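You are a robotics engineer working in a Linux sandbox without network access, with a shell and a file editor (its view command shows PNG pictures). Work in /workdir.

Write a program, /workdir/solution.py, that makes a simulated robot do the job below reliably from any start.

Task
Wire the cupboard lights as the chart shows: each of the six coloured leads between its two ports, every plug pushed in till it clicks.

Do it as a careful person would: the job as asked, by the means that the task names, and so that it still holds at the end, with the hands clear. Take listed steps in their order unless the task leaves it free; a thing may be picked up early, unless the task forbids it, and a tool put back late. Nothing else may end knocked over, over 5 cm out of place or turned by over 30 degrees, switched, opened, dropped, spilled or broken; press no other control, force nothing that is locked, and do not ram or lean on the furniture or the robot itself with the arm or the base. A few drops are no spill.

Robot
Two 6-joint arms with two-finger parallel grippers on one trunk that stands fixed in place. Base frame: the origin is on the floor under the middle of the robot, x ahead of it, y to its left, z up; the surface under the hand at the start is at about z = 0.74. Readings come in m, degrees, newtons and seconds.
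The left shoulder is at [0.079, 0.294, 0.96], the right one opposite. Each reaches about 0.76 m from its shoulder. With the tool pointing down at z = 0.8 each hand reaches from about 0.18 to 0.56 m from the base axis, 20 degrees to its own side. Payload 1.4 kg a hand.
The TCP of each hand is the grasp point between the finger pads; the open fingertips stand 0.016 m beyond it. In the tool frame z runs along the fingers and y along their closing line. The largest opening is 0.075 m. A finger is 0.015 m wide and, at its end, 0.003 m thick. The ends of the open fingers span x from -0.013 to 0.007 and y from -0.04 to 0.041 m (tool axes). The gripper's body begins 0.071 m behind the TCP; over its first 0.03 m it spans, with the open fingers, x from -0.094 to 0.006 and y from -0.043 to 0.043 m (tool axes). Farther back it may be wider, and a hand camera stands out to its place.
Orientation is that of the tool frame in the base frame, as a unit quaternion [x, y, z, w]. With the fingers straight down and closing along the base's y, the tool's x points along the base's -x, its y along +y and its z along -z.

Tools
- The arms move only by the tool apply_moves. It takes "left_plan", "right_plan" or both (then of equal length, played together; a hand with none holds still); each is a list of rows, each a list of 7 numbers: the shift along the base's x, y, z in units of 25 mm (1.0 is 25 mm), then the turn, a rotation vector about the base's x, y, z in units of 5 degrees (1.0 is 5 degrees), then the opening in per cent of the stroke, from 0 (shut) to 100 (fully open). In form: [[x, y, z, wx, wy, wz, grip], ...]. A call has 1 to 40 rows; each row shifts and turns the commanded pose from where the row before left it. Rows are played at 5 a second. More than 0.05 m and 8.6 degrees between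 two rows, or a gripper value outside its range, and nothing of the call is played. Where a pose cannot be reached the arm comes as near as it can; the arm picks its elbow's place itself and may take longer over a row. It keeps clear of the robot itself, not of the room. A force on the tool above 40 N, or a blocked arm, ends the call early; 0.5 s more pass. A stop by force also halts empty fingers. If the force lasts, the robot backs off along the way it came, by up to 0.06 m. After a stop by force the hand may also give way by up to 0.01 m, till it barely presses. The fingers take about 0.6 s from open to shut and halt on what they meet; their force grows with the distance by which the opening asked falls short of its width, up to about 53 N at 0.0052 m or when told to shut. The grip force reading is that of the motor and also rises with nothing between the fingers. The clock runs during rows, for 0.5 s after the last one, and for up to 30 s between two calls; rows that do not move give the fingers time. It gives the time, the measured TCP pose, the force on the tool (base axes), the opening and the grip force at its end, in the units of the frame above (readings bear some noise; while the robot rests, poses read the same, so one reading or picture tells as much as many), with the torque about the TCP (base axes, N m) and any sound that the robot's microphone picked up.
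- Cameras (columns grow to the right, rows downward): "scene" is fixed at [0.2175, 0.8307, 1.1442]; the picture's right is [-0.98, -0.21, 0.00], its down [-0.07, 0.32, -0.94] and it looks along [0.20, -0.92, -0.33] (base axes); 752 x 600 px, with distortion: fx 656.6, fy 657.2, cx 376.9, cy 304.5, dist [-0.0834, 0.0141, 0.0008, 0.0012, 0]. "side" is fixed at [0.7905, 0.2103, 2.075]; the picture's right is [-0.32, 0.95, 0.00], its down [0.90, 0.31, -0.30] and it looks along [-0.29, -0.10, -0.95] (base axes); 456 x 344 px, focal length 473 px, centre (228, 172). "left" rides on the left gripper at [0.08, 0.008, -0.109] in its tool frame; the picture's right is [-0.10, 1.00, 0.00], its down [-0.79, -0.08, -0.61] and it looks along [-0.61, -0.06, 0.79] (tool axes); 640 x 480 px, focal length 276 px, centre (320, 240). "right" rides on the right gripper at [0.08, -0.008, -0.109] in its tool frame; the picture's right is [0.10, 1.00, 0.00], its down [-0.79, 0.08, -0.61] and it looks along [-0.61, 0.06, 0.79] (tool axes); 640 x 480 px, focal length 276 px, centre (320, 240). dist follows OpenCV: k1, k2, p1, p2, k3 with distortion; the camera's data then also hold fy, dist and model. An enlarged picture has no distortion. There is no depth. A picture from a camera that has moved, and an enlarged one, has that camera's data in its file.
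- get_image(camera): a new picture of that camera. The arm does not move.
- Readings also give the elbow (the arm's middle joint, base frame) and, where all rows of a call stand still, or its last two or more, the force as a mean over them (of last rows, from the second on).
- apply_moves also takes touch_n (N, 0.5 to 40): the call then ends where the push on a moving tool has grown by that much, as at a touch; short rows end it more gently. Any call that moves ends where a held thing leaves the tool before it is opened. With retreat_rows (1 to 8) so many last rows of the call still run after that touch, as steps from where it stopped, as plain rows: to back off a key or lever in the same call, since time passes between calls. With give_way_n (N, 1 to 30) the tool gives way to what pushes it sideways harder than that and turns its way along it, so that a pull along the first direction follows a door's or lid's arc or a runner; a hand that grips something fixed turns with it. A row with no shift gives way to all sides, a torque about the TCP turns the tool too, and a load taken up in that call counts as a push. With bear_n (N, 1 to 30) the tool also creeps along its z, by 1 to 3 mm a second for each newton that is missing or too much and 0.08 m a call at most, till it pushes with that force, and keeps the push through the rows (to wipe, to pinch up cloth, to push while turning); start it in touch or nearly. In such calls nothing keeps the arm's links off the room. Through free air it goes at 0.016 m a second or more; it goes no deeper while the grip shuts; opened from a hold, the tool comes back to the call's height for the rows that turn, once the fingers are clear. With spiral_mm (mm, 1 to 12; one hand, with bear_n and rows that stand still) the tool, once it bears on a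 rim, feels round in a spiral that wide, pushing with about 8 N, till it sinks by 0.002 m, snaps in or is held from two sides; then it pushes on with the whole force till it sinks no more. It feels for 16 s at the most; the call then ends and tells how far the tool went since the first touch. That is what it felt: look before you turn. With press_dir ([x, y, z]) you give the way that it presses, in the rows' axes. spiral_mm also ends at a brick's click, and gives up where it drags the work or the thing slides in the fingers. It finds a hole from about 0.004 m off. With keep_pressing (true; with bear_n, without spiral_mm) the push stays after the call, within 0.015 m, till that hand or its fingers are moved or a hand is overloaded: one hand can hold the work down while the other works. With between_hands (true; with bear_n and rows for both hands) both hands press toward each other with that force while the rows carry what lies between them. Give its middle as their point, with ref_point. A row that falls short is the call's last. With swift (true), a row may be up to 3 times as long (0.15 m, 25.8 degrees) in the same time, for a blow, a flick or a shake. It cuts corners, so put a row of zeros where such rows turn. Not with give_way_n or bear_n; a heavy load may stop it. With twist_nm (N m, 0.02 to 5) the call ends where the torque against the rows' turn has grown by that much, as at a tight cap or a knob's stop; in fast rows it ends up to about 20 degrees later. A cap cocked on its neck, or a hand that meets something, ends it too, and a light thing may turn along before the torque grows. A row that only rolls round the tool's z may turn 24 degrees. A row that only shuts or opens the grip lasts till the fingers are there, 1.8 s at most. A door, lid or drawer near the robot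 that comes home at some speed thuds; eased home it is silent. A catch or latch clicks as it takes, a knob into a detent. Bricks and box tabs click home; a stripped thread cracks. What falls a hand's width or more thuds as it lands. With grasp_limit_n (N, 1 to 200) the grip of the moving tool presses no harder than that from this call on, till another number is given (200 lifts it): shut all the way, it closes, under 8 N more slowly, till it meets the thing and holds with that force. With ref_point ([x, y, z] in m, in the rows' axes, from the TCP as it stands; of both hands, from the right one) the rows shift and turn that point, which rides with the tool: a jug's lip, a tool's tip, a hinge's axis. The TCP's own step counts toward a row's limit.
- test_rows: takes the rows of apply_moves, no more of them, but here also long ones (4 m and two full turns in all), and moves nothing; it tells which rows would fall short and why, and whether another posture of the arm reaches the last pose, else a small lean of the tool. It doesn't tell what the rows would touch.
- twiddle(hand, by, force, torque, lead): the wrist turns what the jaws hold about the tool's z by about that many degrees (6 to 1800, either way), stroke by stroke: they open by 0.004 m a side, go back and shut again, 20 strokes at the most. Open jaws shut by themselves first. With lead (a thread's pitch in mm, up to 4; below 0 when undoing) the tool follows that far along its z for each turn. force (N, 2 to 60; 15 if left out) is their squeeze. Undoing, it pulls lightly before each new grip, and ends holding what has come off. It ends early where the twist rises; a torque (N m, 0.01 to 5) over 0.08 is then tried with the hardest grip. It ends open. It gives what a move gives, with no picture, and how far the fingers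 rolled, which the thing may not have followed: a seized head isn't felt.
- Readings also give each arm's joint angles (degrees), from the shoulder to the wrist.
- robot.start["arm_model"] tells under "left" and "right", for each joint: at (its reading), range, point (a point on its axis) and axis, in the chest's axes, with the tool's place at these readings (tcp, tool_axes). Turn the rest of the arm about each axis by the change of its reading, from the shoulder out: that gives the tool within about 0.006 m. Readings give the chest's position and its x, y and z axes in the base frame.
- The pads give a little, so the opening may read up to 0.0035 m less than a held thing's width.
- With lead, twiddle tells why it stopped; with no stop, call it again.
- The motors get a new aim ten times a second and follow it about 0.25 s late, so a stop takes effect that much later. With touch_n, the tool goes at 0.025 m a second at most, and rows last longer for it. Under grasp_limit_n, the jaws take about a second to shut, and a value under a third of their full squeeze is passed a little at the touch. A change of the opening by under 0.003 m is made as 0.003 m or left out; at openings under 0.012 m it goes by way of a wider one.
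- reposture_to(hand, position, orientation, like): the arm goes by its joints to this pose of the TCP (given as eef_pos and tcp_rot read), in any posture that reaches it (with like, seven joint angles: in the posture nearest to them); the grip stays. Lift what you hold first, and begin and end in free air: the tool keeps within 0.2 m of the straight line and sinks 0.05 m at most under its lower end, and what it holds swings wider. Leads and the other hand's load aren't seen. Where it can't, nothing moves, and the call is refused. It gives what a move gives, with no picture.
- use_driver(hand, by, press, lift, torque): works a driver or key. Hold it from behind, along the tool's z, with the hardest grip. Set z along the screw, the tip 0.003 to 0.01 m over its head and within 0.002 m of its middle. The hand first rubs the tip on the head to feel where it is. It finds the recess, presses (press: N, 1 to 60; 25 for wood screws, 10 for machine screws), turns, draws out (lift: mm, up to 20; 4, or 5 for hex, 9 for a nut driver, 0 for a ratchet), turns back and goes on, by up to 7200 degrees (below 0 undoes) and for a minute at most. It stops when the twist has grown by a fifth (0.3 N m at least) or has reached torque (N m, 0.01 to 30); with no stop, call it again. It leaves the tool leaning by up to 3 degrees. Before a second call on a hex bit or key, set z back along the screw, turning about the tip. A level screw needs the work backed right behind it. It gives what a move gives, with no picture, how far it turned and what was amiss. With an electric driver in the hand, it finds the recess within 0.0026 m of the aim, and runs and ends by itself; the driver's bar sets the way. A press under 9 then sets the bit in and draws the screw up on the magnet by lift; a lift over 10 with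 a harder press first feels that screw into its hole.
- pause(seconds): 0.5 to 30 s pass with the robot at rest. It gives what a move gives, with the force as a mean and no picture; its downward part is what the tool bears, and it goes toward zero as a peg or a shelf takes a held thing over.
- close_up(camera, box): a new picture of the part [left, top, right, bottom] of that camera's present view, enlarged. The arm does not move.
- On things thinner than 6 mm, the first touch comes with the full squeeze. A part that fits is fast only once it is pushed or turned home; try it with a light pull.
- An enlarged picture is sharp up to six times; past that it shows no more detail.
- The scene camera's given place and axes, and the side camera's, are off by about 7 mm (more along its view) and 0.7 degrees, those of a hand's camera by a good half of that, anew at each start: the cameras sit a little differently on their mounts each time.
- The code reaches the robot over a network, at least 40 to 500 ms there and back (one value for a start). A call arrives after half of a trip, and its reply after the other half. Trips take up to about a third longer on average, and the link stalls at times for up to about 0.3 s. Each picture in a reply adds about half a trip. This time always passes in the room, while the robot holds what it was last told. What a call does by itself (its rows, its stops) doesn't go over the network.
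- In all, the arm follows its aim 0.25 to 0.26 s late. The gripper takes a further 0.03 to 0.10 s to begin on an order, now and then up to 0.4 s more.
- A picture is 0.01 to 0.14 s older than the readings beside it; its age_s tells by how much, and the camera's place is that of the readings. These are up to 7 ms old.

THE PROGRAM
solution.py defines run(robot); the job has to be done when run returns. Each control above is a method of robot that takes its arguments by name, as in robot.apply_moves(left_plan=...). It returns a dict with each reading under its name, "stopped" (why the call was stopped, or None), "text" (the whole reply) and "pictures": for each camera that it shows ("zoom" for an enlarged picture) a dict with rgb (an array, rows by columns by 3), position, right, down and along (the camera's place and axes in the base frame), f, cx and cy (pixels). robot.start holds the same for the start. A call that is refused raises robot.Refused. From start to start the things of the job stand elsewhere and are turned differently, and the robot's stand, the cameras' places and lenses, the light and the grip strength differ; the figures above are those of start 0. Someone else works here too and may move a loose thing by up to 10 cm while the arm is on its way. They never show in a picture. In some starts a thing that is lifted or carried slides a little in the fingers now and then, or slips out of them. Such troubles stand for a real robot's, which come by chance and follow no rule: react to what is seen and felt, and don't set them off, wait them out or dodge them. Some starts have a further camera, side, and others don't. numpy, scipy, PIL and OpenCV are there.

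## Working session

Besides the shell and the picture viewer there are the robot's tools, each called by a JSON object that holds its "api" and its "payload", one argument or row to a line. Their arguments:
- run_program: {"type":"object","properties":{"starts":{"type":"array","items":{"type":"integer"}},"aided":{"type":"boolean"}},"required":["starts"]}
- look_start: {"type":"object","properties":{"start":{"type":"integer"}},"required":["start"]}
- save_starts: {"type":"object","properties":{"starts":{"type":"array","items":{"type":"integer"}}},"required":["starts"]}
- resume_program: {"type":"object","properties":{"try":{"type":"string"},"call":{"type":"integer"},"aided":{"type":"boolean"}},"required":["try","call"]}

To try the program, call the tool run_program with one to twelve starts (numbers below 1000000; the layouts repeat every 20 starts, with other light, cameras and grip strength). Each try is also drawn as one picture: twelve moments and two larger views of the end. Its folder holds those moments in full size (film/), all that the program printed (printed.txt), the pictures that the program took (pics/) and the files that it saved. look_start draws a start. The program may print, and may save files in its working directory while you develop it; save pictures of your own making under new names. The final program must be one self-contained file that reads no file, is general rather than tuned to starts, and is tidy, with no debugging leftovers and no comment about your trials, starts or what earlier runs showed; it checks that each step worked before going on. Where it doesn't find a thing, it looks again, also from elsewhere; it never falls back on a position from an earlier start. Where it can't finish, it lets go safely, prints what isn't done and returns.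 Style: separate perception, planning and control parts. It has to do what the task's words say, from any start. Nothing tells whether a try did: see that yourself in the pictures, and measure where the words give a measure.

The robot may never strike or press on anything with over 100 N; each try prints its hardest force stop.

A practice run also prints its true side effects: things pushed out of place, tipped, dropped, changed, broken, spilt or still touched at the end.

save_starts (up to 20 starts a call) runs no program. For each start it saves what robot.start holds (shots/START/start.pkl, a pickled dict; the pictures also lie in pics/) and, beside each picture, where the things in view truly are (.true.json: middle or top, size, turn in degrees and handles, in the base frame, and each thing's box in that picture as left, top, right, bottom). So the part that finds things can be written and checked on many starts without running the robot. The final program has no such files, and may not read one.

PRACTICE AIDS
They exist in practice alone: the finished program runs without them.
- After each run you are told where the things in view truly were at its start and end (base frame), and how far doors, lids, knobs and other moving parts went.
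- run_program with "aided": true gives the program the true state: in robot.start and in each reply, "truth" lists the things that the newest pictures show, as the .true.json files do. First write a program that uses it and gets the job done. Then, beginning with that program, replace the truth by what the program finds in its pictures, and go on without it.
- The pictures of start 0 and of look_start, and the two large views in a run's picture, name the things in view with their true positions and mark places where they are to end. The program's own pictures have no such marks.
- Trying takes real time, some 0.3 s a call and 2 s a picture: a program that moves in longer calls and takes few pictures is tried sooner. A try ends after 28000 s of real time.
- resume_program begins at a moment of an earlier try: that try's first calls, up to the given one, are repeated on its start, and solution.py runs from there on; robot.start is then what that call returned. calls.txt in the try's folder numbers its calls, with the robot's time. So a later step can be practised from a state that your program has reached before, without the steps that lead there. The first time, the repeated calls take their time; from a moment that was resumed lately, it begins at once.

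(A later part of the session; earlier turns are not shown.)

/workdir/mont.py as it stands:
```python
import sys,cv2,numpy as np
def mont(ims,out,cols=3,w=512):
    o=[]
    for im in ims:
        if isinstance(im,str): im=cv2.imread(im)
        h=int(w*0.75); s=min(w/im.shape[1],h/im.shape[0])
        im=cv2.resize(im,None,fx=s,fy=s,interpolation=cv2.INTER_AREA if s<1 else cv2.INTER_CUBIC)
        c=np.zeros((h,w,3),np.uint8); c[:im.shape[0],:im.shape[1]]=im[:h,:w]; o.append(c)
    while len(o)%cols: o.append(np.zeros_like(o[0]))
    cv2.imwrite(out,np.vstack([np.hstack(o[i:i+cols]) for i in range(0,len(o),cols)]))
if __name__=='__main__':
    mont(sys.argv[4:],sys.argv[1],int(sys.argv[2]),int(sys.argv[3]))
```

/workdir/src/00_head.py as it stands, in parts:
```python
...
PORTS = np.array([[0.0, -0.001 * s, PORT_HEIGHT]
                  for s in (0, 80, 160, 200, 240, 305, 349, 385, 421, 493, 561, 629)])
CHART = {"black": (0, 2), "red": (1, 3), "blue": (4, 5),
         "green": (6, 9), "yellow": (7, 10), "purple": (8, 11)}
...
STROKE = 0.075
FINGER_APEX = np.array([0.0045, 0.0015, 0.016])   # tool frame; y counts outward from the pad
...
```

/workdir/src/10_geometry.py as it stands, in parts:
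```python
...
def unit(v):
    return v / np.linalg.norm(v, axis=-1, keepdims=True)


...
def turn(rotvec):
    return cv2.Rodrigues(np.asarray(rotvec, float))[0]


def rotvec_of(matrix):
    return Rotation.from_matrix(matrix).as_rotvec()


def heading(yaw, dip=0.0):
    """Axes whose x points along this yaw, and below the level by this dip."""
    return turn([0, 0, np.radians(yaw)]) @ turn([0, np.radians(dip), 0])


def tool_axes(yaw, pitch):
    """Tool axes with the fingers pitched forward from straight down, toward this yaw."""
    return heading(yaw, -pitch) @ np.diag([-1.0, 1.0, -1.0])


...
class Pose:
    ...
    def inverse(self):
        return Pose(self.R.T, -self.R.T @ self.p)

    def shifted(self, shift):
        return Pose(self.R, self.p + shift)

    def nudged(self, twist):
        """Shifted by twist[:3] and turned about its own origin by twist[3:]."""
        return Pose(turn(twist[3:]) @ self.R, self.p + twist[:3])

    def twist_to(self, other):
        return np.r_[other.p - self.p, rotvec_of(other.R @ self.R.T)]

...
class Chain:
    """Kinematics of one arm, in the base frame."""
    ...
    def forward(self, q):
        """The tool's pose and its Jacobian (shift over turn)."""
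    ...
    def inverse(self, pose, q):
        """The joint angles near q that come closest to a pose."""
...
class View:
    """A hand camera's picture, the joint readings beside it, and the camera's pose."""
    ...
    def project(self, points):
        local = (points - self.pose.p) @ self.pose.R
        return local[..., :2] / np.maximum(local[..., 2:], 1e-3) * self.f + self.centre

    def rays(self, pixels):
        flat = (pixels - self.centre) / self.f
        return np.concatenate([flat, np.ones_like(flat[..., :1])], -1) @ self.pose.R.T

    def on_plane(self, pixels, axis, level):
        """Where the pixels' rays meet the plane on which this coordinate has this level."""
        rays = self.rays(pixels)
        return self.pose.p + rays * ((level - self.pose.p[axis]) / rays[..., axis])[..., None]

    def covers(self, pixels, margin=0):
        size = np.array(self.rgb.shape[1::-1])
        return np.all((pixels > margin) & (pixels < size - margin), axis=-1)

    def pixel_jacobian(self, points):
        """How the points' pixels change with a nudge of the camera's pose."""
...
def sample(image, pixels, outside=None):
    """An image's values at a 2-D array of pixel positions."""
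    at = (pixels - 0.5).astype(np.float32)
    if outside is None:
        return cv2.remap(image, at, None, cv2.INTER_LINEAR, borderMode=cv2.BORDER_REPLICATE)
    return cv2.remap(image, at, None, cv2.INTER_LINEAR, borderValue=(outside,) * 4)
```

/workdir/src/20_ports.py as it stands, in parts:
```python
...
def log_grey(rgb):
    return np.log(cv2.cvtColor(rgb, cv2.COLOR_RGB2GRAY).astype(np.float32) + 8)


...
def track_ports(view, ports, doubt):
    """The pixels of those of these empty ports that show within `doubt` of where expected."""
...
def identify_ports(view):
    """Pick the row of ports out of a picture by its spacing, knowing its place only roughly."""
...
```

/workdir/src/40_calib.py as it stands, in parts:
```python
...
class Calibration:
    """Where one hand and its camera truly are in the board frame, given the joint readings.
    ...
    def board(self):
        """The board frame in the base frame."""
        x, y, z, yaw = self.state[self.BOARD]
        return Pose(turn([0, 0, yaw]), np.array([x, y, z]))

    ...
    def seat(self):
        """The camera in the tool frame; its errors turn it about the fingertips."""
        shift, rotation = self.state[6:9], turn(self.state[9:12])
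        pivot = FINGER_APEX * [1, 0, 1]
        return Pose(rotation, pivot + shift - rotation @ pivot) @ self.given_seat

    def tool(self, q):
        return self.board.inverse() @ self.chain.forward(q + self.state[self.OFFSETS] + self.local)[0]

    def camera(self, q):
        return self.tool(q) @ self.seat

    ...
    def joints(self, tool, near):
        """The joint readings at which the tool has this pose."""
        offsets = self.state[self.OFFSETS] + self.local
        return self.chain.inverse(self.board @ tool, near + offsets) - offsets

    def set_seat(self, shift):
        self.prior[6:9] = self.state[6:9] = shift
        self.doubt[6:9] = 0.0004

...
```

```bash
cd /workdir; cat >> src/00_head.py <<'E'
FINGER_HULL = np.array([[0.005, 0.0, 0.016], [0.005, 0.003, 0.016], [0.0, 0.0, 0.016], [0.0, 0.003, 0.016],
                        [0.006, 0.0, -0.05], [0.006, 0.024, -0.045], [-0.05, 0.0, -0.05], [-0.05, 0.01, -0.05]])
HAND_BODY_DEPTH = -0.04   # in pictures, the hand's body fills everything behind this tool z

BODY_LENGTH, BODY_WIDTH, BODY_ROUNDING = 0.026, 0.013, 0.0012
SLEEVE_LENGTH, SLEEVE_RADII = 0.012, (0.0045, 0.003)
CORD_RADIUS = 0.002
PIN_LENGTH = {colour: 0.014 if colour == "black" else 0.010 for colour in CHART}
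PIN_RADIUS = {colour: 0.00175 if colour == "black" else 0.00275 for colour in CHART}
# log(red / green) and log(blue / green) of each lead, less those of the table top
CHROMA = {"red": (0.96, 0.19), "blue": (-0.6, 0.87), "green": (-0.8, -0.26),
          "purple": (0.36, 1.0), "yellow": (0.05, -0.93), "black": (-0.14, 0.3)}
E
cat > src/30_plugs.py <<'E'


# --------------------------------------------------------------------------------------
# Perception: leads and plugs
# A plug's frame has its origin in the middle of the body and its x along the pin.
# --------------------------------------------------------------------------------------
def circle(x, radius, count=16):
    angles = np.arange(count) * 2 * np.pi / count
    return np.c_[np.full(count, x), radius * np.cos(angles), radius * np.sin(angles)]


def rounded_box(size, radius):
    directions = unit(np.array([d for d in itertools.product((0, 1), repeat=3) if any(d)], float))
    corner = np.array(size) / 2 - radius + radius * directions
    return np.vstack([corner * signs for signs in itertools.product((-1, 1), repeat=3)])


BODY_POINTS = rounded_box((BODY_LENGTH, BODY_WIDTH, BODY_WIDTH), BODY_ROUNDING)
SLEEVE_END = -BODY_LENGTH / 2 - SLEEVE_LENGTH
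SLEEVE_POINTS = np.vstack([circle(-BODY_LENGTH / 2, SLEEVE_RADII[0]), circle(SLEEVE_END, SLEEVE_RADII[1])])
TAIL_POINTS = np.vstack([circle(SLEEVE_END, CORD_RADIUS), circle(SLEEVE_END - 0.012, CORD_RADIUS)])


def pin_tip(colour):
    return np.array([BODY_LENGTH / 2 + PIN_LENGTH[colour], 0.0, 0.0])


def lying_plug(x, y, yaw):
    return Pose(heading(yaw), np.array([x, y, BODY_WIDTH / 2]))


def fill_hull(image, pixels, value=1):
    hull = cv2.convexHull(np.round(np.clip(pixels - 0.5, -5e4, 5e4) * 16).astype(np.int32))
    cv2.fillConvexPoly(image, hull, value, shift=4)


def hand_mask(view, tool, gap, margin):
    """The pixels that the hand itself takes up, widened by a margin in metres."""
    mask = np.zeros(view.rgb.shape[:2], np.uint8)
    for side in (-1, 1):
        fill_hull(mask, view.project(tool((FINGER_HULL + [0, gap / 2, 0]) * [1, side, 1])))
    body = itertools.product((0.006, -0.09), (-0.075, 0.075), (HAND_BODY_DEPTH, -0.085))
    fill_hull(mask, view.project(tool(list(body))))
    return cv2.distanceTransform(1 - mask, cv2.DIST_L2, 3) <= margin * view.f / 0.14


def shade_and_chroma(rgb):
    logs = np.log(rgb.astype(np.float32) + 4)
    return np.stack([logs.mean(-1), logs[..., 0] - logs[..., 1], logs[..., 2] - logs[..., 1]], -1)


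def table_colour(view, hidden):
    """Shade and chroma of the lit table top in front of the board, or None if it is hidden."""
    x, y = np.meshgrid(np.arange(-0.25, -0.01, 0.002), np.arange(-0.65, 0.02, 0.002))
    pixels = view.project(np.stack([x, y, 0 * x], -1))
    seen = view.covers(pixels) & (sample(hidden.astype(np.uint8), pixels) == 0)
    colours = shade_and_chroma(sample(view.rgb, pixels))[seen]
    wooden = colours[(np.abs(colours[:, 1] - 0.2) < 0.22) & (np.abs(colours[:, 2] + 0.38) < 0.28)]
    if len(wooden) < 40:
        return None
    return np.r_[np.percentile(wooden[:, 0], 70), np.median(wooden[:, 1:], axis=0)]


def colour_shares(rgb, table):
    """For each lead, how much of its colour each pixel has, from 0 to 1."""
    relative = shade_and_chroma(rgb) - table.astype(np.float32)
    shade, chroma = relative[..., 0], relative[..., 1:]
    strength = np.linalg.norm(chroma, axis=-1)
    shares = {}
    for colour, nominal in CHROMA.items():
        size = float(np.hypot(*nominal))
        along = chroma @ (np.float32(nominal) / size)
        if colour == "black":
            darkness = np.clip((-shade - 0.45 + 1.2 * np.minimum(along, 0.3)) / 0.7, 0, 1)
            shares[colour] = darkness * np.clip((0.62 - strength) / 0.15, 0, 1) * np.clip((-shade - 0.3) / 0.3, 0, 1)
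        else:
            hue = np.clip((along / (strength + 1e-6) - 0.87) / 0.06, 0, 1)
            shares[colour] = hue * np.clip((along / size - 0.2) / 0.45, 0, 1) * np.clip((shade + 2.2) / 0.4, 0, 1)
    plain = 1 - np.max([share for colour, share in shares.items() if colour != "black"], axis=0)
    shares["black"] *= plain
    return shares


class TableMap:
    """What one picture shows of the leads, as seen from above."""
    STEP = 0.001
    ORIGIN = np.array([-0.46, -0.88])
    SHAPE = (455, 1130)
    LEVEL = 0.005

    def __init__(self, view, hidden, table):
        self.view = view
        points = self.point(*np.indices(self.SHAPE))
        pixels = view.project(points)
        self.seen = view.covers(pixels, 2) & (sample(hidden.astype(np.uint8), pixels) == 0)
        self.picture_shares = colour_shares(view.rgb, table)
        self.shares = {colour: sample(share, pixels) * self.seen for colour, share in self.picture_shares.items()}

    @classmethod
    def point(cls, row, column):
        return np.stack([cls.ORIGIN[0] + cls.STEP * row, cls.ORIGIN[1] + cls.STEP * column,
                         cls.LEVEL + 0.0 * row], -1)

    @classmethod
    def cell(cls, points):
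        return (points[..., :2] - cls.ORIGIN) / cls.STEP

    def plugs(self, colour):
        """Plugs of this colour that lie on the table, as (rating, pose), the best first."""
        share = self.shares[colour]
        disc = cv2.getStructuringElement(cv2.MORPH_ELLIPSE, (13, 13)).astype(np.float32)
        solid = cv2.GaussianBlur(cv2.filter2D(share, -1, disc / disc.sum()), (0, 0), 3)
        wide = cv2.blur(share, (41, 41))
        peaks = (solid == ndimage.maximum_filter(solid, 13)) & (solid > 0.5) & (wide < 0.6)
        cells = sorted(zip(*np.nonzero(peaks)), key=lambda cell: wide[cell] - solid[cell])[:14]
        found = []
        for rating, pose in sorted((self._match(share, *cell) for cell in cells), key=lambda m: -m[0]):
            if all(np.linalg.norm(pose.p - other.p) > 0.013 for _, other in found):
                found.append((rating, pose))
        return found

    def _match(self, share, row, column, half=44, reach=8):
        """The lying plug near a cell whose outline best fits the colour there."""
        size = (2 * (half + reach) + 1,) * 2
        patch = cv2.getRectSubPix(share, size, (float(column), float(row)))
        seen = cv2.getRectSubPix(self.seen.astype(np.float32), size, (float(column), float(row)))
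        centre = self.point(row, column)
        best = (-1.0, None)
        for yaw in range(-180, 180, 10):
            pose = lying_plug(centre[0], centre[1], yaw)
            inside, tail = np.zeros((2, 2 * half + 1, 2 * half + 1), np.uint8)
            for image, part in ((inside, BODY_POINTS), (inside, SLEEVE_POINTS), (tail, TAIL_POINTS)):
                cells = self.cell(self.view.on_plane(self.view.project(pose(part)), 2, self.LEVEL))
                fill_hull(image, (cells - [row, column] + half + 0.5)[:, ::-1])
            around = (cv2.distanceTransform(1 - inside, cv2.DIST_L2, 3) < 5) & (inside == 0) & (tail == 0)
            inside = np.float32(inside | tail)
            rating = (cv2.matchTemplate(patch, inside / inside.sum(), cv2.TM_CCORR)
                      - cv2.matchTemplate(patch + 0.3 * (1 - seen), np.float32(around / around.sum()), cv2.TM_CCORR))
            r, c = np.unravel_index(rating.argmax(), rating.shape)
            if rating[r, c] > best[0]:
                best = (float(rating[r, c]), pose.shifted(self.STEP * np.array([r - reach, c - reach, 0])))
        return best


def outline(view, pose, spacing):
    """Points on a plug's visible outline: their places in the plug, pixels and outward normals."""
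    parts = [(points, view.project(pose(points))) for points in (BODY_POINTS, SLEEVE_POINTS, TAIL_POINTS)]
    orders = [cv2.convexHull(pixels.astype(np.float32), returnPoints=False).ravel() for _, pixels in parts]
    places, normals = [], []
    for index, (points, pixels) in enumerate(parts[:2]):
        order = orders[index]
        others = [parts[i][1][orders[i]].astype(np.float32) for i in range(3) if i != index]
        for a, b in zip(order, np.roll(order, -1)):
            edge = pixels[b] - pixels[a]
            count = int(round(np.linalg.norm(edge) / spacing))
            for share in (np.arange(count) + 0.5) / max(count, 1):
                normal = unit(np.array([edge[1], -edge[0]]))
                normal *= np.sign(normal @ (pixels[a] - pixels.mean(0)))
                probe = pixels[a] + share * edge + spacing * normal
                if all(cv2.pointPolygonTest(other, tuple(map(float, probe)), True) < -spacing for other in others):
                    places.append(points[a] + share * (points[b] - points[a]))
                    normals.append(normal)
    places = np.array(places)
    return places, view.project(pose(places)), np.array(normals)


def edge_offsets(logs, share, pixels, normals, reach, width):
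    """How far out along each normal the lead's colour ends, and how clear that edge is."""
    step = max(0.5, width / 4)
    span, count = int(round(width / step)), int(np.ceil(reach / step))
    offsets = np.arange(-count - span, count + span + 1) * step
    lines = pixels[:, None] + offsets[None, :, None] * normals[:, None]
    colours, own = sample(logs, lines), sample(share, lines, outside=np.nan)
    ramp = np.r_[np.linspace(0.3, 1, span), 0, -np.linspace(1, 0.3, span)]
    contrast = np.linalg.norm(ndimage.correlate1d(colours, ramp / np.abs(ramp).sum() * 2, axis=1), axis=-1)
    flank = np.r_[np.ones(span), 0, -np.ones(span)] / span
    ending = np.nan_to_num(ndimage.correlate1d(own, flank, axis=1))
    clarity = (np.clip(ending, 0, 1) * np.sqrt(contrast))[:, span:-span]
    best = clarity.argmax(1)
    rows = np.arange(len(pixels))
    a, b, c = (clarity[rows, np.clip(best + k, 0, 2 * count)] for k in (-1, 0, 1))
    fraction = 0.5 * (a - c) / np.minimum(a - 2 * b + c, -1e-6)
    clear = np.where((best > 0) & (best < 2 * count), np.clip((b - 0.12) / 0.25, 0, 1), 0)
    return (best - count + fraction) * step, clear


def fit_plug(view, share, prior, doubt, reaches=(0.004, 0.003, 0.002, 0.001, 0.001)):
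    """Fit a plug's outline to a picture.

    `doubt` holds the prior's uncertainty along and about the plug's own axes. Returns the
    pose and the share of the outline that lies on an edge of the lead's colour.
    """
    logs = np.log(view.rgb.astype(np.float32) + 8)
    scale = view.f / np.linalg.norm(prior.p - view.pose.p)
    pose, state, support = prior, np.zeros(6), 0.0
    for reach in reaches:
        places, pixels, normals = outline(view, pose, 0.001 * scale)
        offsets, clear = edge_offsets(logs, share, pixels, normals, reach * scale, max(1.5, 0.0007 * scale))
        by_point = -np.einsum("nk,nkj->nj", normals, view.pixel_jacobian(pose(places)).reshape(-1, 2, 6)[..., :3])
        by_point = by_point @ prior.R / scale
        jacobian = np.c_[by_point, np.cross(places @ (prior.R.T @ pose.R).T, by_point)]
        step, tolerance = np.zeros(6), max(reach / 3, 0.5 / scale)
        for _ in range(4):
            miss = offsets / scale - jacobian @ step
            weight = clear / (1 + (miss / tolerance) ** 2) ** 2 / 0.0004 ** 2
            step = np.linalg.solve((jacobian.T * weight) @ jacobian + np.diag(doubt ** -2.0),
                                   jacobian.T @ (weight * offsets / scale) - state / doubt ** 2)
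        state = state + step
        pose = prior @ Pose(turn(state[3:]), state[:3])
        support = float(np.mean((clear > 0.3) & (np.abs(miss) < max(0.0006, 0.8 / scale))))
    return pose, support
E
cat > dev.py <<'E'
import pickle,time,sys,glob,json
exec(''.join(open(f).read() for f in sorted(glob.glob('src/[0-9]*.py'))))
from mont import mont
np.set_printoptions(precision=4,suppress=True,linewidth=200)
def campose(p): return Pose(turn(rotvec_of(np.array([p['right'],p['down'],p['along']]).T)),np.array(p['position']))
def draw_plug(im,view,pose,col=(255,255,255),k=1,colour=None):
    for pts in (BODY_POINTS,SLEEVE_POINTS):
        h=cv2.convexHull(np.round((view.project(pose(pts))*k-0.5)*16).astype(np.int32));cv2.polylines(im,[h],True,col,1,cv2.LINE_AA,4)
    if colour:
        t=view.project(pose(pin_tip(colour)-[PIN_RADIUS[colour],0,0]))*k-0.5;r=PIN_RADIUS[colour]*view.f*k/np.linalg.norm(pose(pin_tip(colour))-view.pose.p)
        cv2.circle(im,(int(t[0]*16),int(t[1]*16)),int(r*16),col,1,cv2.LINE_AA,4)
E
cat > t_plug.py <<'E'
exec(open('dev.py').read())
s=0
st=pickle.load(open(f'shots/{s}/start.pkl','rb'));L=pickle.load(open(f'runs/005_start{s}/log.pkl','rb'))
ims=[]
for side in ('left','right'):
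    ch=Chain(st,side);seat=ch.tool.inverse()@campose(st['pictures'][side]);cal=Calibration(ch,seat);V=[]
    for l in L:
        if l['side']!=side: continue
        p=l['pic'];q=ch.inverse(campose(p)@seat.inverse(),np.radians(l['read'][side+'_joint angles'])[ch.JOINTS])
        cal.local[:]=0
        v=View(p['rgb'],p['f'],np.array([p['cx'],p['cy']]),q,cal.camera(q))
        px=identify_ports(v) if not cal.sightings else track_ports(v,range(12),0.012)
        if px: cal.add(v,px);V.append((v,px))
    p=st['pictures'][side];v0=View(p['rgb'],p['f'],np.array([p['cx'],p['cy']]),ch.home,None)
    for v,px,gap in [(*V[i],0) for i in (6,7)]+[(v0,None,0.075)]:
        cal.local[:]=0;v.pose=cal.camera(v.q)
        if px: cal.add(v,px)
        t=time.time();hid=hand_mask(v,cal.tool(v.q),gap,0.002);tc=table_colour(v,hid);m=TableMap(v,hid,tc)
        im=cv2.resize(v.rgb,None,fx=2,fy=2,interpolation=cv2.INTER_CUBIC)
        cv2.drawContours(im,cv2.findContours(cv2.resize(hid.astype(np.uint8),None,fx=2,fy=2),cv2.RETR_EXTERNAL,cv2.CHAIN_APPROX_NONE)[0],-1,(0,255,255),1)
        for c in CHART:
            for r,pose in m.plugs(c)[:3]:
                if r<0.4: continue
                p2,sup=fit_plug(v,m.picture_shares[c],pose,np.array([.004,.004,1e-4,.01,.01,.2]))
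                draw_plug(im,v,p2,k=2,colour=c);print(side,c,round(r,2),round(sup,2),cal.board(p2([-.001,0,0])),round(p2.yaw,1),((p2.p-pose.p)*1e3).round(1))
        print(time.time()-t);ims.append(im[:700,:,::-1])
cv2.imwrite('v/a.png',np.vstack([ims[1],ims[2]]))
E
python3 t_plug.py
```

```text
left black 0.71 0.82 [0.4781 0.1594 0.7392] -3.8 [ 0.5 -1.  -0. ]
left red 0.47 0.44 [0.4499 0.2697 0.7392] -169.0 [-2.3  0.  -0. ]
left blue 0.82 0.66 [0.4667 0.0814 0.7392] -30.2 [-0.5  0.5 -0. ]
left blue 0.65 0.43 [0.4281 0.04   0.7392] 144.5 [ 0.6 -1.  -0. ]
left yellow 0.76 0.63 [ 0.4432 -0.0258  0.7392] 4.1 [-0.1  0.8 -0. ]
0.6776142120361328
left blue 0.75 0.92 [0.4666 0.0819 0.7389] -31.1 [-0.7 -0.   0. ]
left blue 0.42 0.45 [0.4349 0.0371 0.7389] 146.3 [-0.8  0.  -0. ]
left green 0.67 0.53 [ 0.3801 -0.1786  0.7389] 29.1 [ 0.5  0.9 -0. ]
left green 0.53 0.37 [ 0.3539 -0.1231  0.7389] 27.8 [-0.   1.2 -0. ]
left yellow 0.87 0.78 [ 0.4437 -0.0262  0.7389] -0.7 [ 0.2  0.1 -0. ]
left yellow 0.86 0.65 [ 0.444  -0.087   0.7389] -0.7 [-0.1 -0.6 -0. ]
left purple 0.74 0.7 [ 0.4113 -0.2826  0.7389] -33.1 [-0.7  1.  -0. ]
1.3077366352081299
left black 0.72 0.92 [0.4748 0.2194 0.7389] 2.2 [ 0.7  0.1 -0. ]
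left black 0.69 0.9 [0.4759 0.1601 0.7389] -4.6 [ 0.2 -0.3 -0. ]
left black 0.41 0.28 [0.4032 0.2215 0.7389] 175.6 [0.2 1.7 0. ]
left red 0.78 0.86 [0.4438 0.2687 0.7389] 13.0 [-0.6  0.3 -0. ]
left red 0.77 0.88 [0.4312 0.3277 0.7389] 13.4 [ 0.5  1.2 -0. ]
left blue 0.76 0.85 [0.426  0.0423 0.7389] -33.9 [-0.1 -1.  -0. ]
left blue 0.64 0.57 [0.4604 0.0852 0.7389] -33.1 [ 3.1 -1.8 -0. ]
left green 0.65 0.58 [ 0.3786 -0.1767  0.7389] 29.2 [-0.1  0.8 -0. ]
left green 0.62 0.5 [ 0.3528 -0.1215  0.7389] 27.8 [-0.2  0.8 -0. ]
left yellow 0.82 0.75 [ 0.4412 -0.0255  0.7389] -1.7 [-0.3 -0.2 -0. ]
left yellow 0.81 0.68 [ 0.4417 -0.0859  0.7389] -1.5 [ 0.6 -0.5 -0. ]
left purple 0.71 0.47 [ 0.4095 -0.2802  0.739 ] -32.5 [-0.5  0.5 -0. ]
1.120640754699707
right yellow 0.85 0.59 [ 0.4456 -0.014   0.7396] -0.2 [ 0.7  0.4 -0. ]
right yellow 0.82 0.78 [ 0.4462 -0.0748  0.7396] -0.1 [ 0.2  0.5 -0. ]
0.39612436294555664
right black 0.69 0.61 [0.4757 0.229  0.7395] -1.0 [ 0.3 -0.7 -0. ]
right black 0.68 0.51 [0.478  0.1715 0.7395] 1.1 [ 0.4  0.9 -0. ]
right red 0.78 0.61 [0.4442 0.2798 0.7395] 9.1 [-0.2 -0.7 -0. ]
right red 0.48 0.1 [0.551  0.4849 0.7395] -164.0 [1.1 0.8 0. ]
right blue 0.84 0.64 [0.4681 0.0924 0.7395] -28.8 [0.3 0.3 0. ]
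right blue 0.83 0.69 [0.4284 0.053  0.7395] -32.5 [-0.6 -0.1  0. ]
right yellow 0.86 0.71 [ 0.4449 -0.0155  0.7395] -0.3 [-1.  -0.1  0. ]
right yellow 0.52 0.51 [ 0.4487 -0.076   0.7395] -179.7 [-1.3 -0.6  0. ]
0.9665942192077637
right black 0.68 0.37 [0.4715 0.2253 0.7395] -0.9 [ 0.1 -0.4  0. ]
right black 0.6 0.63 [0.4738 0.1683 0.7395] 0.7 [ 1.3 -0.3 -0. ]
right black 0.53 0.38 [ 0.2353 -0.1881  0.7395] -122.2 [ 0.6  0.8 -0. ]
right red 0.73 0.38 [0.4271 0.3335 0.7395] 8.3 [-0.2 -1.  -0. ]
right red 0.7 0.39 [0.441  0.2745 0.7395] 8.1 [ 0.6 -1.  -0. ]
right green 0.69 0.64 [ 0.3567 -0.1133  0.7395] 28.1 [-0.5 -0.2 -0. ]
right green 0.41 0.24 [ 0.3691 -0.1747  0.7395] 23.0 [-1.2  2.2 -0. ]
right yellow 0.83 0.99 [ 0.4418 -0.0168  0.7395] -0.3 [-0.1 -0.5  0. ]
right yellow 0.82 1.0 [ 0.4423 -0.0768  0.7395] 1.2 [-0.7  0.6  0. ]
right purple 0.81 0.94 [ 0.3815 -0.3235  0.7395] -33.4 [-0.2 -0.6 -0. ]
right purple 0.77 0.95 [ 0.4141 -0.2724  0.7395] -33.9 [-0.4 -0.5 -0. ]
1.5157079696655273
```

View /workdir/v/a.png

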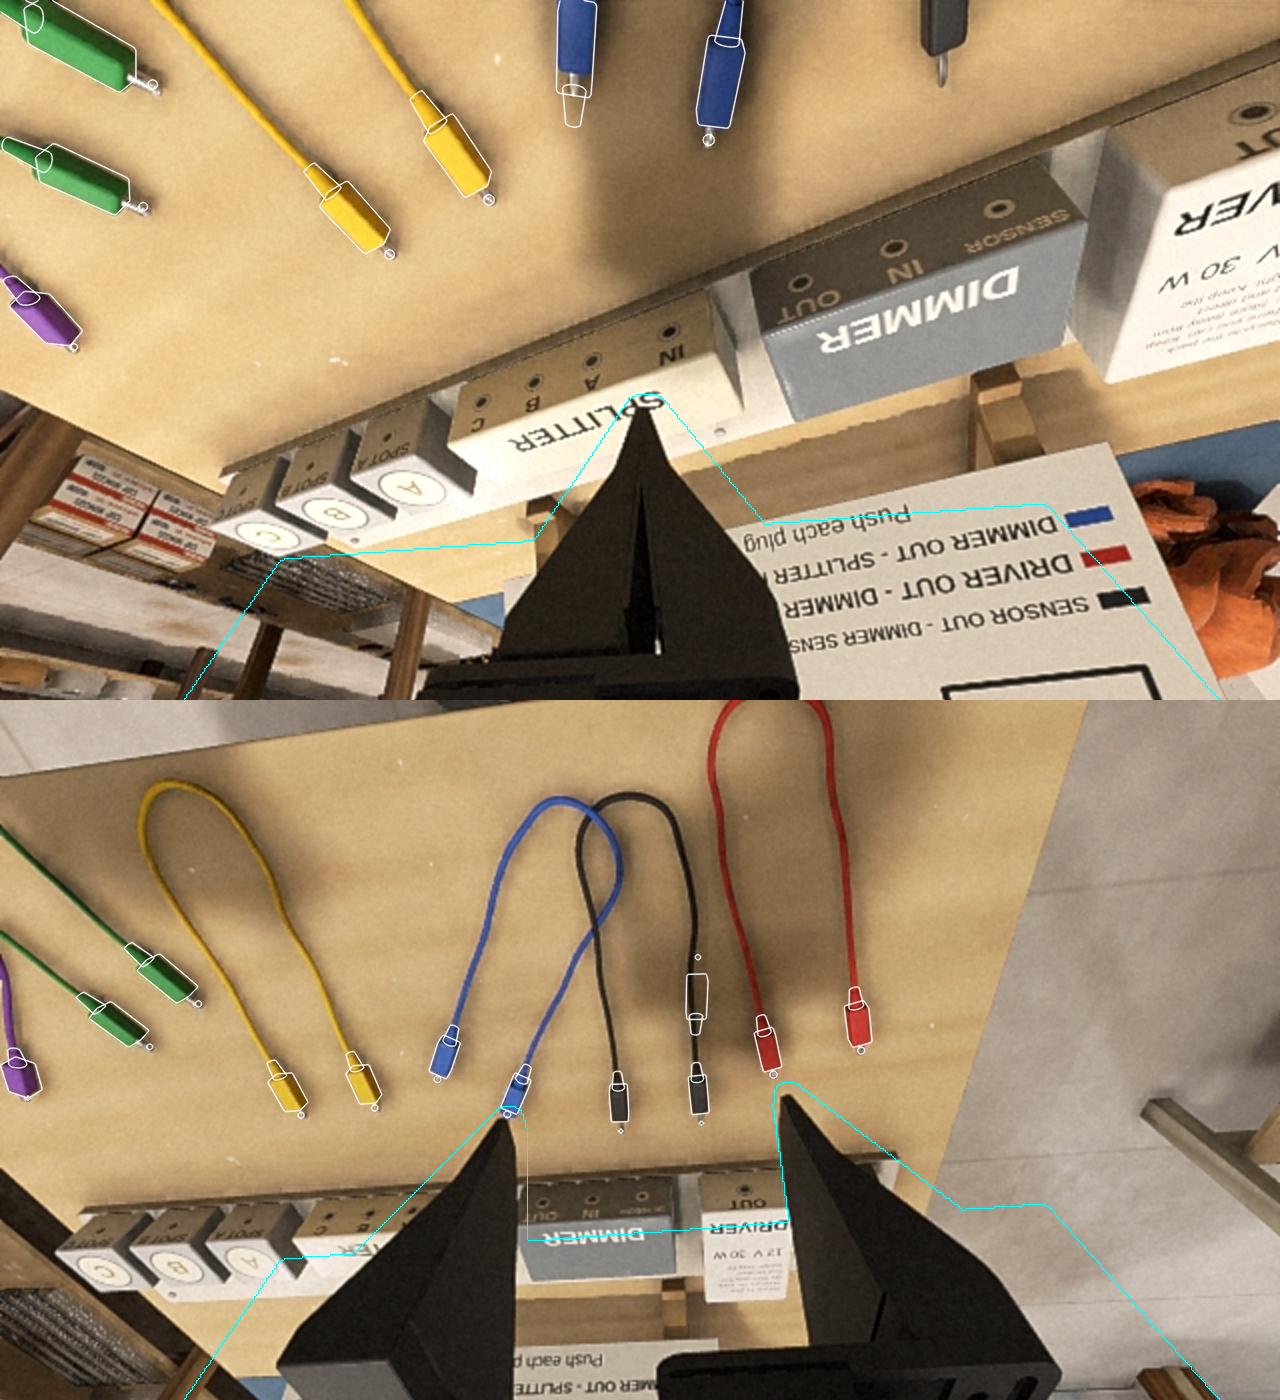

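```bash
cd /workdir; sed -i 's/^HAND_BODY_DEPTH = -0.04 /HAND_BODY_DEPTH = -0.065/; s/\[0.006, 0.0, -0.05\], \[0.006, 0.024, -0.045\], \[-0.05, 0.0, -0.05\], \[-0.05, 0.01, -0.05\]/[0.006, 0.0, -0.065], [0.006, 0.026, -0.06], [-0.06, 0.0, -0.065], [-0.06, 0.02, -0.065]/; s/^PORT_HEIGHT = .*/PORT_HEIGHT = 0.033/' src/00_head.py
cat > src/35_fingers.py <<'E'


# --------------------------------------------------------------------------------------
# Perception: the fingertips
# --------------------------------------------------------------------------------------
def finger_apexes(view, tool, gap, backgrounds):
    """The pixels of both fingertips, or None. The brightest of several pictures leaves only
    the fingers dark."""
    brightest = np.max([cv2.GaussianBlur(log_grey(rgb), (0, 0), 0.5) for rgb in backgrounds], axis=0)
    step, apexes = 0.0002, []
    rows, columns = np.mgrid[-80:141, -90:91] * step
    for side in (-1, 1):
        apex = tool((FINGER_APEX + [0, gap / 2, 0]) * [1, side, 1])
        across = tool.R[:, 1]
        down = unit(np.cross(apex - view.pose.p, across))
        down *= np.sign(down @ view.pose.R[:, 1])
        pixels = view.project(apex + columns[..., None] * across + rows[..., None] * down)
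        patch = np.exp(sample(brightest, pixels))
        dark, light = np.percentile(patch[-60:], 10), np.median(patch[:50])
        if light < 1.8 * dark:
            return None
        labels, _ = ndimage.label(ndimage.binary_opening(patch < 0.55 * dark + 0.45 * light, np.ones((5, 5))))
        touching = labels[-1][labels[-1] > 0]
        if not len(touching):
            return None
        finger = labels == np.bincount(touching).argmax()
        top = finger.any(1).argmax()
        if top == 0 or top > 160 or not 0.003 < step * finger[top + 20].sum() < 0.009:
            return None
        column = np.nonzero(finger[top + 3:top + 10])[1].mean()
        apexes.append(view.project(apex + (column - 90) * step * across + (top - 80.5) * step * down))
    return np.array(apexes)


def seat_shift(view, tool, gap, apexes):
    """The shift of the camera, in the tool's axes, that puts the fingertips at these pixels."""
    points = tool((FINGER_APEX + [0, gap / 2, 0]) * [[1, -1, 1], [1, 1, 1]])
    across = [np.eye(3) - np.outer(ray, ray) for ray in unit(view.rays(apexes))]
    camera = np.linalg.solve(sum(across), sum(a @ point for a, point in zip(across, points)))
    return tool.R.T @ (camera - view.pose.p)
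E
cat > src/60_control.py <<'E'


# --------------------------------------------------------------------------------------
# Control
# --------------------------------------------------------------------------------------
def camera_pose(picture):
    axes = np.array([picture["right"], picture["down"], picture["along"]], float).T
    return Pose(turn(rotvec_of(axes)), np.array(picture["position"], float))


class Arm:
    """One arm, moved and seen in the board frame."""
    SHAKE = np.radians([0.5, 1.3, 1.2, -1.0, 0.7, 0.7])
    FADING = (1.15, -1.1, -1.05, 1.0, 0.95, -0.9, -0.85, 0.8, 0.75, -0.7, -0.65, 0.55, 0.5, -0.4, 0.0)

    def __init__(self, robot, side):
        self.robot, self.side = robot, side
        self.sign = 1 if side == "left" else -1
        self.chain = Chain(robot.start, side)
        self.calibration = Calibration(self.chain, self.chain.tool.inverse() @ camera_pose(robot.start["pictures"][side]))
        self.q = self.chain.home.copy()
        self.aim = self.q.copy()
        self.opening = STROKE
        self.stiction = np.radians([[0.25, 0.7, 0.55, 0.4, 0.4, 0.35]] * 2)
        self._take(robot.start)

    def _take(self, reply):
        self.reply = reply
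        pose = Pose(Rotation.from_quat(reply[self.side + "_tcp_rot"]).as_matrix(), np.array(reply[self.side + "_eef_pos"]))
        self.q = self.chain.inverse(pose, np.radians(reply[self.side + "_joint angles"])[Chain.JOINTS])
        self.gap = reply[self.side + "_finger_gap"]

    @property
    def tool(self):
        return self.calibration.tool(self.q)

    def look(self, at=None, zoom=1.0):
        """A picture from the hand's camera, enlarged around a point if one is given."""
        if at is None:
            picture = self.robot.get_image(camera=self.side)["pictures"][self.side]
        else:
            whole = self.view_of(self.robot.start["pictures"][self.side], self.q)
            half = whole.centre / zoom
            middle = np.clip(whole.project(at), half, 2 * whole.centre - half)
            box = [int(round(v)) for v in (*(middle - half), *(middle + half))]
            picture = self.robot.close_up(camera=self.side, box=box)["pictures"]["zoom"]
        self.q = self.chain.inverse(camera_pose(picture) @ self.calibration.given_seat.inverse(), self.q)
        return self.view_of(picture, self.q)

    def view_of(self, picture, q):
        return View(np.ascontiguousarray(picture["rgb"]), picture["f"], np.array([picture["cx"], picture["cy"]], float),
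                    q, self.calibration.camera(q))

    def play(self, aims, **options):
        """Send the joints' aims, one for each row, in as few calls as they fit in."""
        grip = float(np.clip(100 * self.opening / STROKE, 0, 100))
        for first in range(0, len(aims), 40):
            poses = [self.chain.forward(q)[0] for q in [self.aim] + list(aims[first:first + 40])]
            twists = [a.twist_to(b) for a, b in zip(poses, poses[1:])]
            rows = [[*map(float, t[:3] / 0.025), *map(float, np.degrees(t[3:]) / 5), grip] for t in twists]
            self._take(self.robot.apply_moves(**{self.side + "_plan": rows}, **options))
            self.aim = aims[first:first + 40][-1].copy()
            if self.reply["stopped"]:
                return False
        return True

    def path(self, goals, step):
        """Joint aims along straight lines through the goals, at most `step` apart."""
        aims, q = [], self.aim
        start = self.calibration.tool(q)
        for goal in goals:
            twist = start.twist_to(goal)
            count = int(np.ceil(max(np.linalg.norm(twist[:3]) / step, np.linalg.norm(twist[3:]) / np.radians(7), 1e-6)))
            for share in np.arange(1, count + 1) / count:
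                q = self.calibration.joints(start.nudged(share * twist), q)
                aims.append(q)
            start = goal
        return aims

    def move(self, *goals, step=0.03, settle=False):
        """Go through the goals. Settling shakes the joints ever less, which ends their sticking."""
        aims = self.path(goals, step)
        if settle:
            aims += [aims[-1] + share * self.SHAKE for share in self.FADING]
        return self.play(aims + [aims[-1]])

    def grip(self, opening, rows=1):
        self.opening = opening
        return self.play([self.aim] * rows)
E
cat > tail_exp.py <<'E'

import pickle
LOG=[]
np.set_printoptions(precision=4,suppress=True,linewidth=200)
def keep(tag,**kw): LOG.append(dict(tag=tag,**{k:(dict(v.__dict__,pose=(v.pose.R,v.pose.p)) if isinstance(v,View) else (v.R,v.p) if isinstance(v,Pose) else v) for k,v in kw.items()}))
def survey(arm):
    cal=arm.calibration;views=[arm.view_of(arm.robot.start['pictures'][arm.side],arm.q)]
    mid=-0.3145;sg=arm.sign
    for i,(x,y,z,yaw,pitch) in enumerate(((-.14,.10,.13,0,45),(-.13,-.04,.13,-10,45),(-.08,.05,.09,15,40),(-.07,.22,.08,0,30),(-.09,.15,.16,-20,15),(-.17,.2,.11,-10,30))):
        arm.move(Pose(tool_axes(yaw*sg,pitch),np.array([x,mid+sg*y,z])))
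        cal.local[:]=0
        v=arm.look();views.append(v)
        px=track_ports(v,range(12),0.012) if cal.sightings else identify_ports(v)
        print(arm.side,i,list(px))
        if px: cal.add(v,px);keep('survey',v=v,px=px,side=arm.side)
    print('ring seat',cal.state[6:9]*1e3)
    tool=cal.tool(v.q);ap=finger_apexes(v,tool,0.075,[w.rgb for w in views]);sh=cal.state[6:9]+seat_shift(v,tool,0.075,ap);print('finger seat',sh*1e3)
    cal.set_seat(sh);cal.add(v,px);print(np.degrees(cal.state[:6]),cal.state[12:])
def show(arm,goal,tag=''):
    t=goal.twist_to(arm.tool);print(tag,'err',(t[:3]*1e3).round(1),np.degrees(t[3:]).round(1),'lag',np.degrees(arm.q-arm.aim).round(1),'F',arm.reply[arm.side+'_ft_force'],'gap',arm.gap,arm.reply['stopped'] or '',[l for l in arm.reply['text'].split('\n') if not l.startswith(('left','right','chest','time'))])
def run(robot):
    try: main(robot)
    finally: pickle.dump(LOG,open('log.pkl','wb'))
def main(robot):
    L,R=Arm(robot,'left'),Arm(robot,'right')
    R.move(Pose(tool_axes(0,0),np.array([-.28,-.6,.25])))
    survey(L);arm=L;cal=arm.calibration
    for colour,idx,port,pitch in (('blue',0,4,25),('black',1,2,30),('red',0,1,20)):
        arm.opening=0
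        arm.move(Pose(tool_axes(0,0),np.array([-.18,-.17,.2])));v=arm.look()
        hid=hand_mask(v,arm.tool,0,0.003);tc=table_colour(v,hid);m=TableMap(v,hid,tc)
        pl=sorted(m.plugs(colour)[:2],key=lambda a:-a[1].p[1])[idx][1]
        held=Pose(tool_axes(0,pitch).T,np.zeros(3))
        def grasp(pl): 
            Rt=tool_axes(pl.yaw,pitch);return Pose(Rt,pl([-0.003,0,0])*[1,1,0]+[0,0,0.001]-Rt@[0.002,0,0.016])
        arm.opening=0.034
        g=grasp(pl);arm.move(g.shifted([0,0,.06]),g.shifted([0,0,.022]),settle=True);show(arm,g.shifted([0,0,.022]),'hover')
        v=arm.look();px=track_ports(v,range(12),0.005);print(list(px))
        if px: cal.add(v,px)
        v=arm.look(pl.p,4);p2,sup=fit_plug(v,colour_shares(v.rgb,tc)[colour],pl,np.array([.004,.004,1e-4,.01,.01,.2]));print('plug',p2.p,p2.yaw,sup,(p2.p-pl.p)*1e3)
        keep('hover',v=v,plug=p2,colour=colour,tool=arm.tool,tc=tc)
        g=grasp(p2);arm.move(g.shifted([0,0,.005]),step=0.005,settle=True);show(arm,g,'low')
        for k in range(3):
            q=cal.joints(g,arm.q);e=q-arm.q;arm.play([(arm.aim+q)/2,q+np.sign(e)*arm.stiction[0]*np.clip(np.abs(e)/np.radians(.15),0,1)]);show(arm,g,'down')
        v=arm.look(p2.p,4);keep('down',v=v,plug=p2,colour=colour,tool=arm.tool,tc=tc)
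        arm.grip(0,2);show(arm,g,'shut');held=arm.tool.inverse()@p2
        v=arm.look(p2.p,4);keep('shut',v=v,plug=p2,colour=colour,tool=arm.tool,tc=tc)
        arm.move(g.shifted([0,0,.03]),step=0.01);show(arm,g,'lift')
        seat=Pose(np.eye(3),PORTS[port]-pin_tip(colour))
        def goal(d): return seat.shifted([d,0,0])@held.inverse()
        arm.move(goal(-.03).shifted([0,0,.005]),goal(-.012),step=0.015,settle=True);show(arm,goal(-.012),'front')
        v=arm.look();px=track_ports(v,range(12),0.005);print(list(px));keep('frontw',v=v,plug=arm.tool@held,colour=colour,tool=arm.tool,tc=tc)
        if px: cal.add(v,px)
        v=arm.look((arm.tool@held).p,4);keep('front',v=v,plug=arm.tool@held,colour=colour,tool=arm.tool,tc=tc)
        sc=robot.start['pictures']['scene'];sv=View(sc['rgb'],sc['f'],np.array([sc['cx'],sc['cy']]),None,camera_pose(sc));c=sv.project(cal.board(PORTS[port]+[-.02,0,0]));box=[int(c[0]-63),int(c[1]-50),int(c[0]+63),int(c[1]+50)]
        robot.close_up(camera='scene',box=box)
        arm.move(goal(-.006),settle=True);show(arm,goal(-.006),'near')
        e=np.linalg.solve(cal.jacobian(arm.q),[1,0,0,0,0,0]);ff=np.sign(e)*arm.stiction[0]*np.clip(np.abs(e)/0.5,0,1)
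        for d in (-3,0,3,6,9,12,15,18,22,26,30):
            ok=arm.play([cal.joints(goal(d*1e-3),arm.q)+ff]*2);show(arm,goal(0),'push %d'%d)
            if 'click' in arm.reply['text'] or not ok: break
        v=arm.look((arm.tool@held).p,4);keep('in',v=v,plug=arm.tool@held,colour=colour,tool=arm.tool,tc=tc)
        robot.close_up(camera='scene',box=box)
        arm.play([arm.q.copy()]*2);show(arm,goal(0),'relax')
        arm.grip(0.026,2);t=arm.tool;arm.move(t.shifted([-.005,0,.03]),t.shifted([-.03,0,.08]),step=.01)
        robot.close_up(camera='scene',box=box)
E
cat src/[0-9]*.py tail_exp.py > solution.py
```

```text
(no output)
```

{"api": "run_program", "payload": {
  "starts": [0]
}}

```text
start 0: the program ran to its end; ended at 160 s after 118 calls; force stops 0; side effects: none; picture: runs/007_start0/film.png
truly, at the start (base frame, m): red lead middle [0.323, 0.278, 0.743]; red plug middle [0.424, 0.331, 0.746], turned -77.0 degrees; red plug middle [0.437, 0.273, 0.746], turned -77.0 degrees; black lead middle [0.36, 0.193, 0.744]; black plug middle [0.471, 0.224, 0.746], turned -88.0 degrees; black plug middle [0.473, 0.164, 0.747], turned -93.0 degrees; blue lead middle [0.35, 0.129, 0.744]; blue plug middle [0.46, 0.086, 0.746], turned -121.0 degrees; blue plug middle [0.42, 0.047, 0.746], turned -123.0 degrees; yellow lead middle [0.328, -0.052, 0.743]; yellow plug middle [0.437, -0.021, 0.746], turned -89.0 degrees; yellow plug middle [0.438, -0.081, 0.746], turned -89.0 degrees; green lead middle [0.263, -0.192, 0.744]; green plug middle [0.349, -0.117, 0.746], turned -64.0 degrees; green plug middle [0.375, -0.172, 0.747], turned -66.0 degrees; purple lead middle [0.298, -0.241, 0.743]
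truly, at the end (base frame, m): red lead middle [0.398, 0.242, 0.744]; red plug middle [0.511, 0.254, 0.748], turned -93.0 degrees; red plug middle [0.493, 0.271, 0.746], turned -56.0 degrees; black lead middle [0.392, 0.164, 0.744]; black plug middle [0.509, 0.183, 0.746], turned -91.0 degrees; black plug middle [0.497, 0.163, 0.747], turned -72.0 degrees; blue lead middle [0.389, 0.1, 0.744]; blue plug middle [0.516, 0.088, 0.746], turned -102.0 degrees; blue plug middle [0.453, 0.011, 0.746], turned -121.0 degrees; yellow lead middle [0.328, -0.052, 0.743]; yellow plug middle [0.437, -0.021, 0.746], turned -89.0 degrees; yellow plug middle [0.438, -0.081, 0.746], turned -89.0 degrees; green lead middle [0.263, -0.192, 0.744]; green plug middle [0.349, -0.117, 0.746], turned -64.0 degrees; green plug middle [0.375, -0.172, 0.747], turned -66.0 degrees; purple lead middle [0.298, -0.241, 0.743]
.012  []
hover err [-0.5  1.2 -0.2] [0.1 0.3 0.3] lag [-0.1  0.1 -0.2  0.3  0.2  0.1] F [2.0, 0.5, -0.3] gap 0.0341  []
[0, 2, 3, 4]
plug [-0.1176 -0.0037  0.0065] 11.099349190224055 0.7530864197530864 [ 3.4234  2.2868 -0.0083]
low err [0.3 0.6 5. ] [-0.   0.1  0. ] lag [-0.1  0.1 -0.2  0.2 -0.  -0. ] F [-0.7, 0.3, -0.8] gap 0.0341  []
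down err [ 0.1 -0.8  0.9] [ 0.   0.  -0.2] lag [ 0.  -0.8 -0.6  0.6  0.  -0.1] F [0.1, 0.4, 2.9] gap 0.0341  []
down err [-0.   0.9  0.1] [-0.   0.1  0.2] lag [ 0.1 -0.6 -0.3  0.6  0.1 -0.1] F [-1.4, -0.8, 2.3] gap 0.0341  []
down err [ 0.2 -0.5  0.2] [ 0.   0.  -0.2] lag [-0.1  0.2 -0.6  0.5 -0.  -0.1] F [0.2, 0.1, -0.2] gap 0.0341  []
shut err [ 0.2 -0.4  0.2] [ 0.   0.  -0.1] lag [-0.2  0.2 -0.6  0.5 -0.   0. ] F [0.5, -0.5, 0.8] gap 0.012  []
lift err [-3.9  0.5 23.7] [0.  0.9 0.1] lag [-0.1  0.9  0.3 -0.2  0.1 -0. ] F [1.7, 0.4, -3.0] gap 0.012  []
front err [ 0.2  1.5 -0.1] [0.2 0.  0.3] lag [-0.1  0.  -0.1  0.   0.2  0.1] F [-4.7, 0.6, 0.5] gap 0.012  []
[0, 1, 2, 3, 4]
near err [0.6 0.5 1.4] [0.  0.1 0.2] lag [-0.1 -0.  -0.4  0.5  0.   0.1] F [-0.4, -0.4, 0.5] gap 0.012  []
push -3 err [-4.1  1.1 -1.5] [0.1 0.4 0.4] lag [ 0.  -0.5  0.4 -0.1  0.2  0.4] F [-4.2, 0.2, 0.7] gap 0.012  []
push 0 err [-1.9  1.3 -1.7] [0.1 0.5 0.4] lag [ 0.  -0.5  0.5 -0.   0.2  0.4] F [-4.8, 1.1, 1.3] gap 0.012  []
push 3 err [-1.8  1.7 -2.2] [0.3 0.9 0. ] lag [ 0.  -0.7  1.1  0.   0.2  0.1] F [-5.2, 0.2, -0.2] gap 0.012  []
push 6 err [-1.5  1.6 -2.7] [0.3 1.6 0.1] lag [ 0.1 -0.7  1.   0.8  0.1  0.1] F [-5.9, -0.5, -0.2] gap 0.012  []
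push 9 err [-1.1  1.5 -4.2] [ 0.4  2.3 -0. ] lag [ 0.1 -0.5  0.9  1.3  0.2  0.1] F [-5.6, 0.4, 0.3] gap 0.012  []
push 12 err [-1.   1.4 -5. ] [ 0.5  2.7 -0. ] lag [ 0.2 -0.6  1.3  1.6  0.3  0.2] F [-6.8, -0.3, 0.3] gap 0.012  []
push 15 err [-0.7  1.5 -5.1] [ 0.6  3.7 -0.1] lag [ 0.2 -0.4  0.8  2.8  0.3  0.1] F [-6.8, 0.7, 0.6] gap 0.012  []
push 18 err [-0.5  1.6 -5.5] [ 0.6  4.  -0.1] lag [ 0.2 -0.6  1.3  2.8  0.3  0.1] F [-7.4, 0.3, 0.6] gap 0.012  []
push 22 err [-0.2  1.4 -6.6] [ 0.7  4.8 -0. ] lag [ 0.3 -0.6  1.4  3.5  0.3  0.2] F [-8.5, -0.2, 1.6] gap 0.012  []
push 26 err [ 0.2  1.9 -7.8] [ 0.7  5.7 -0.1] lag [ 0.3 -0.5  1.4  4.3  0.2  0.1] F [-8.1, 0.1, 1.2] gap 0.012  []
push 30 err [ 0.4  2.2 -8. ] [ 0.7  6.5 -0.3] lag [ 0.2 -0.6  1.6  5.   0.1  0. ] F [-9.9, -0.8, 2.0] gap 0.012  []
relax err [-1.9  2.3 -7.6] [ 0.8  7.1 -0.4] lag [ 0.  -0.  -0.   0.6 -0.1  0. ] F [-2.6, -0.3, 0.9] gap 0.012  []
```

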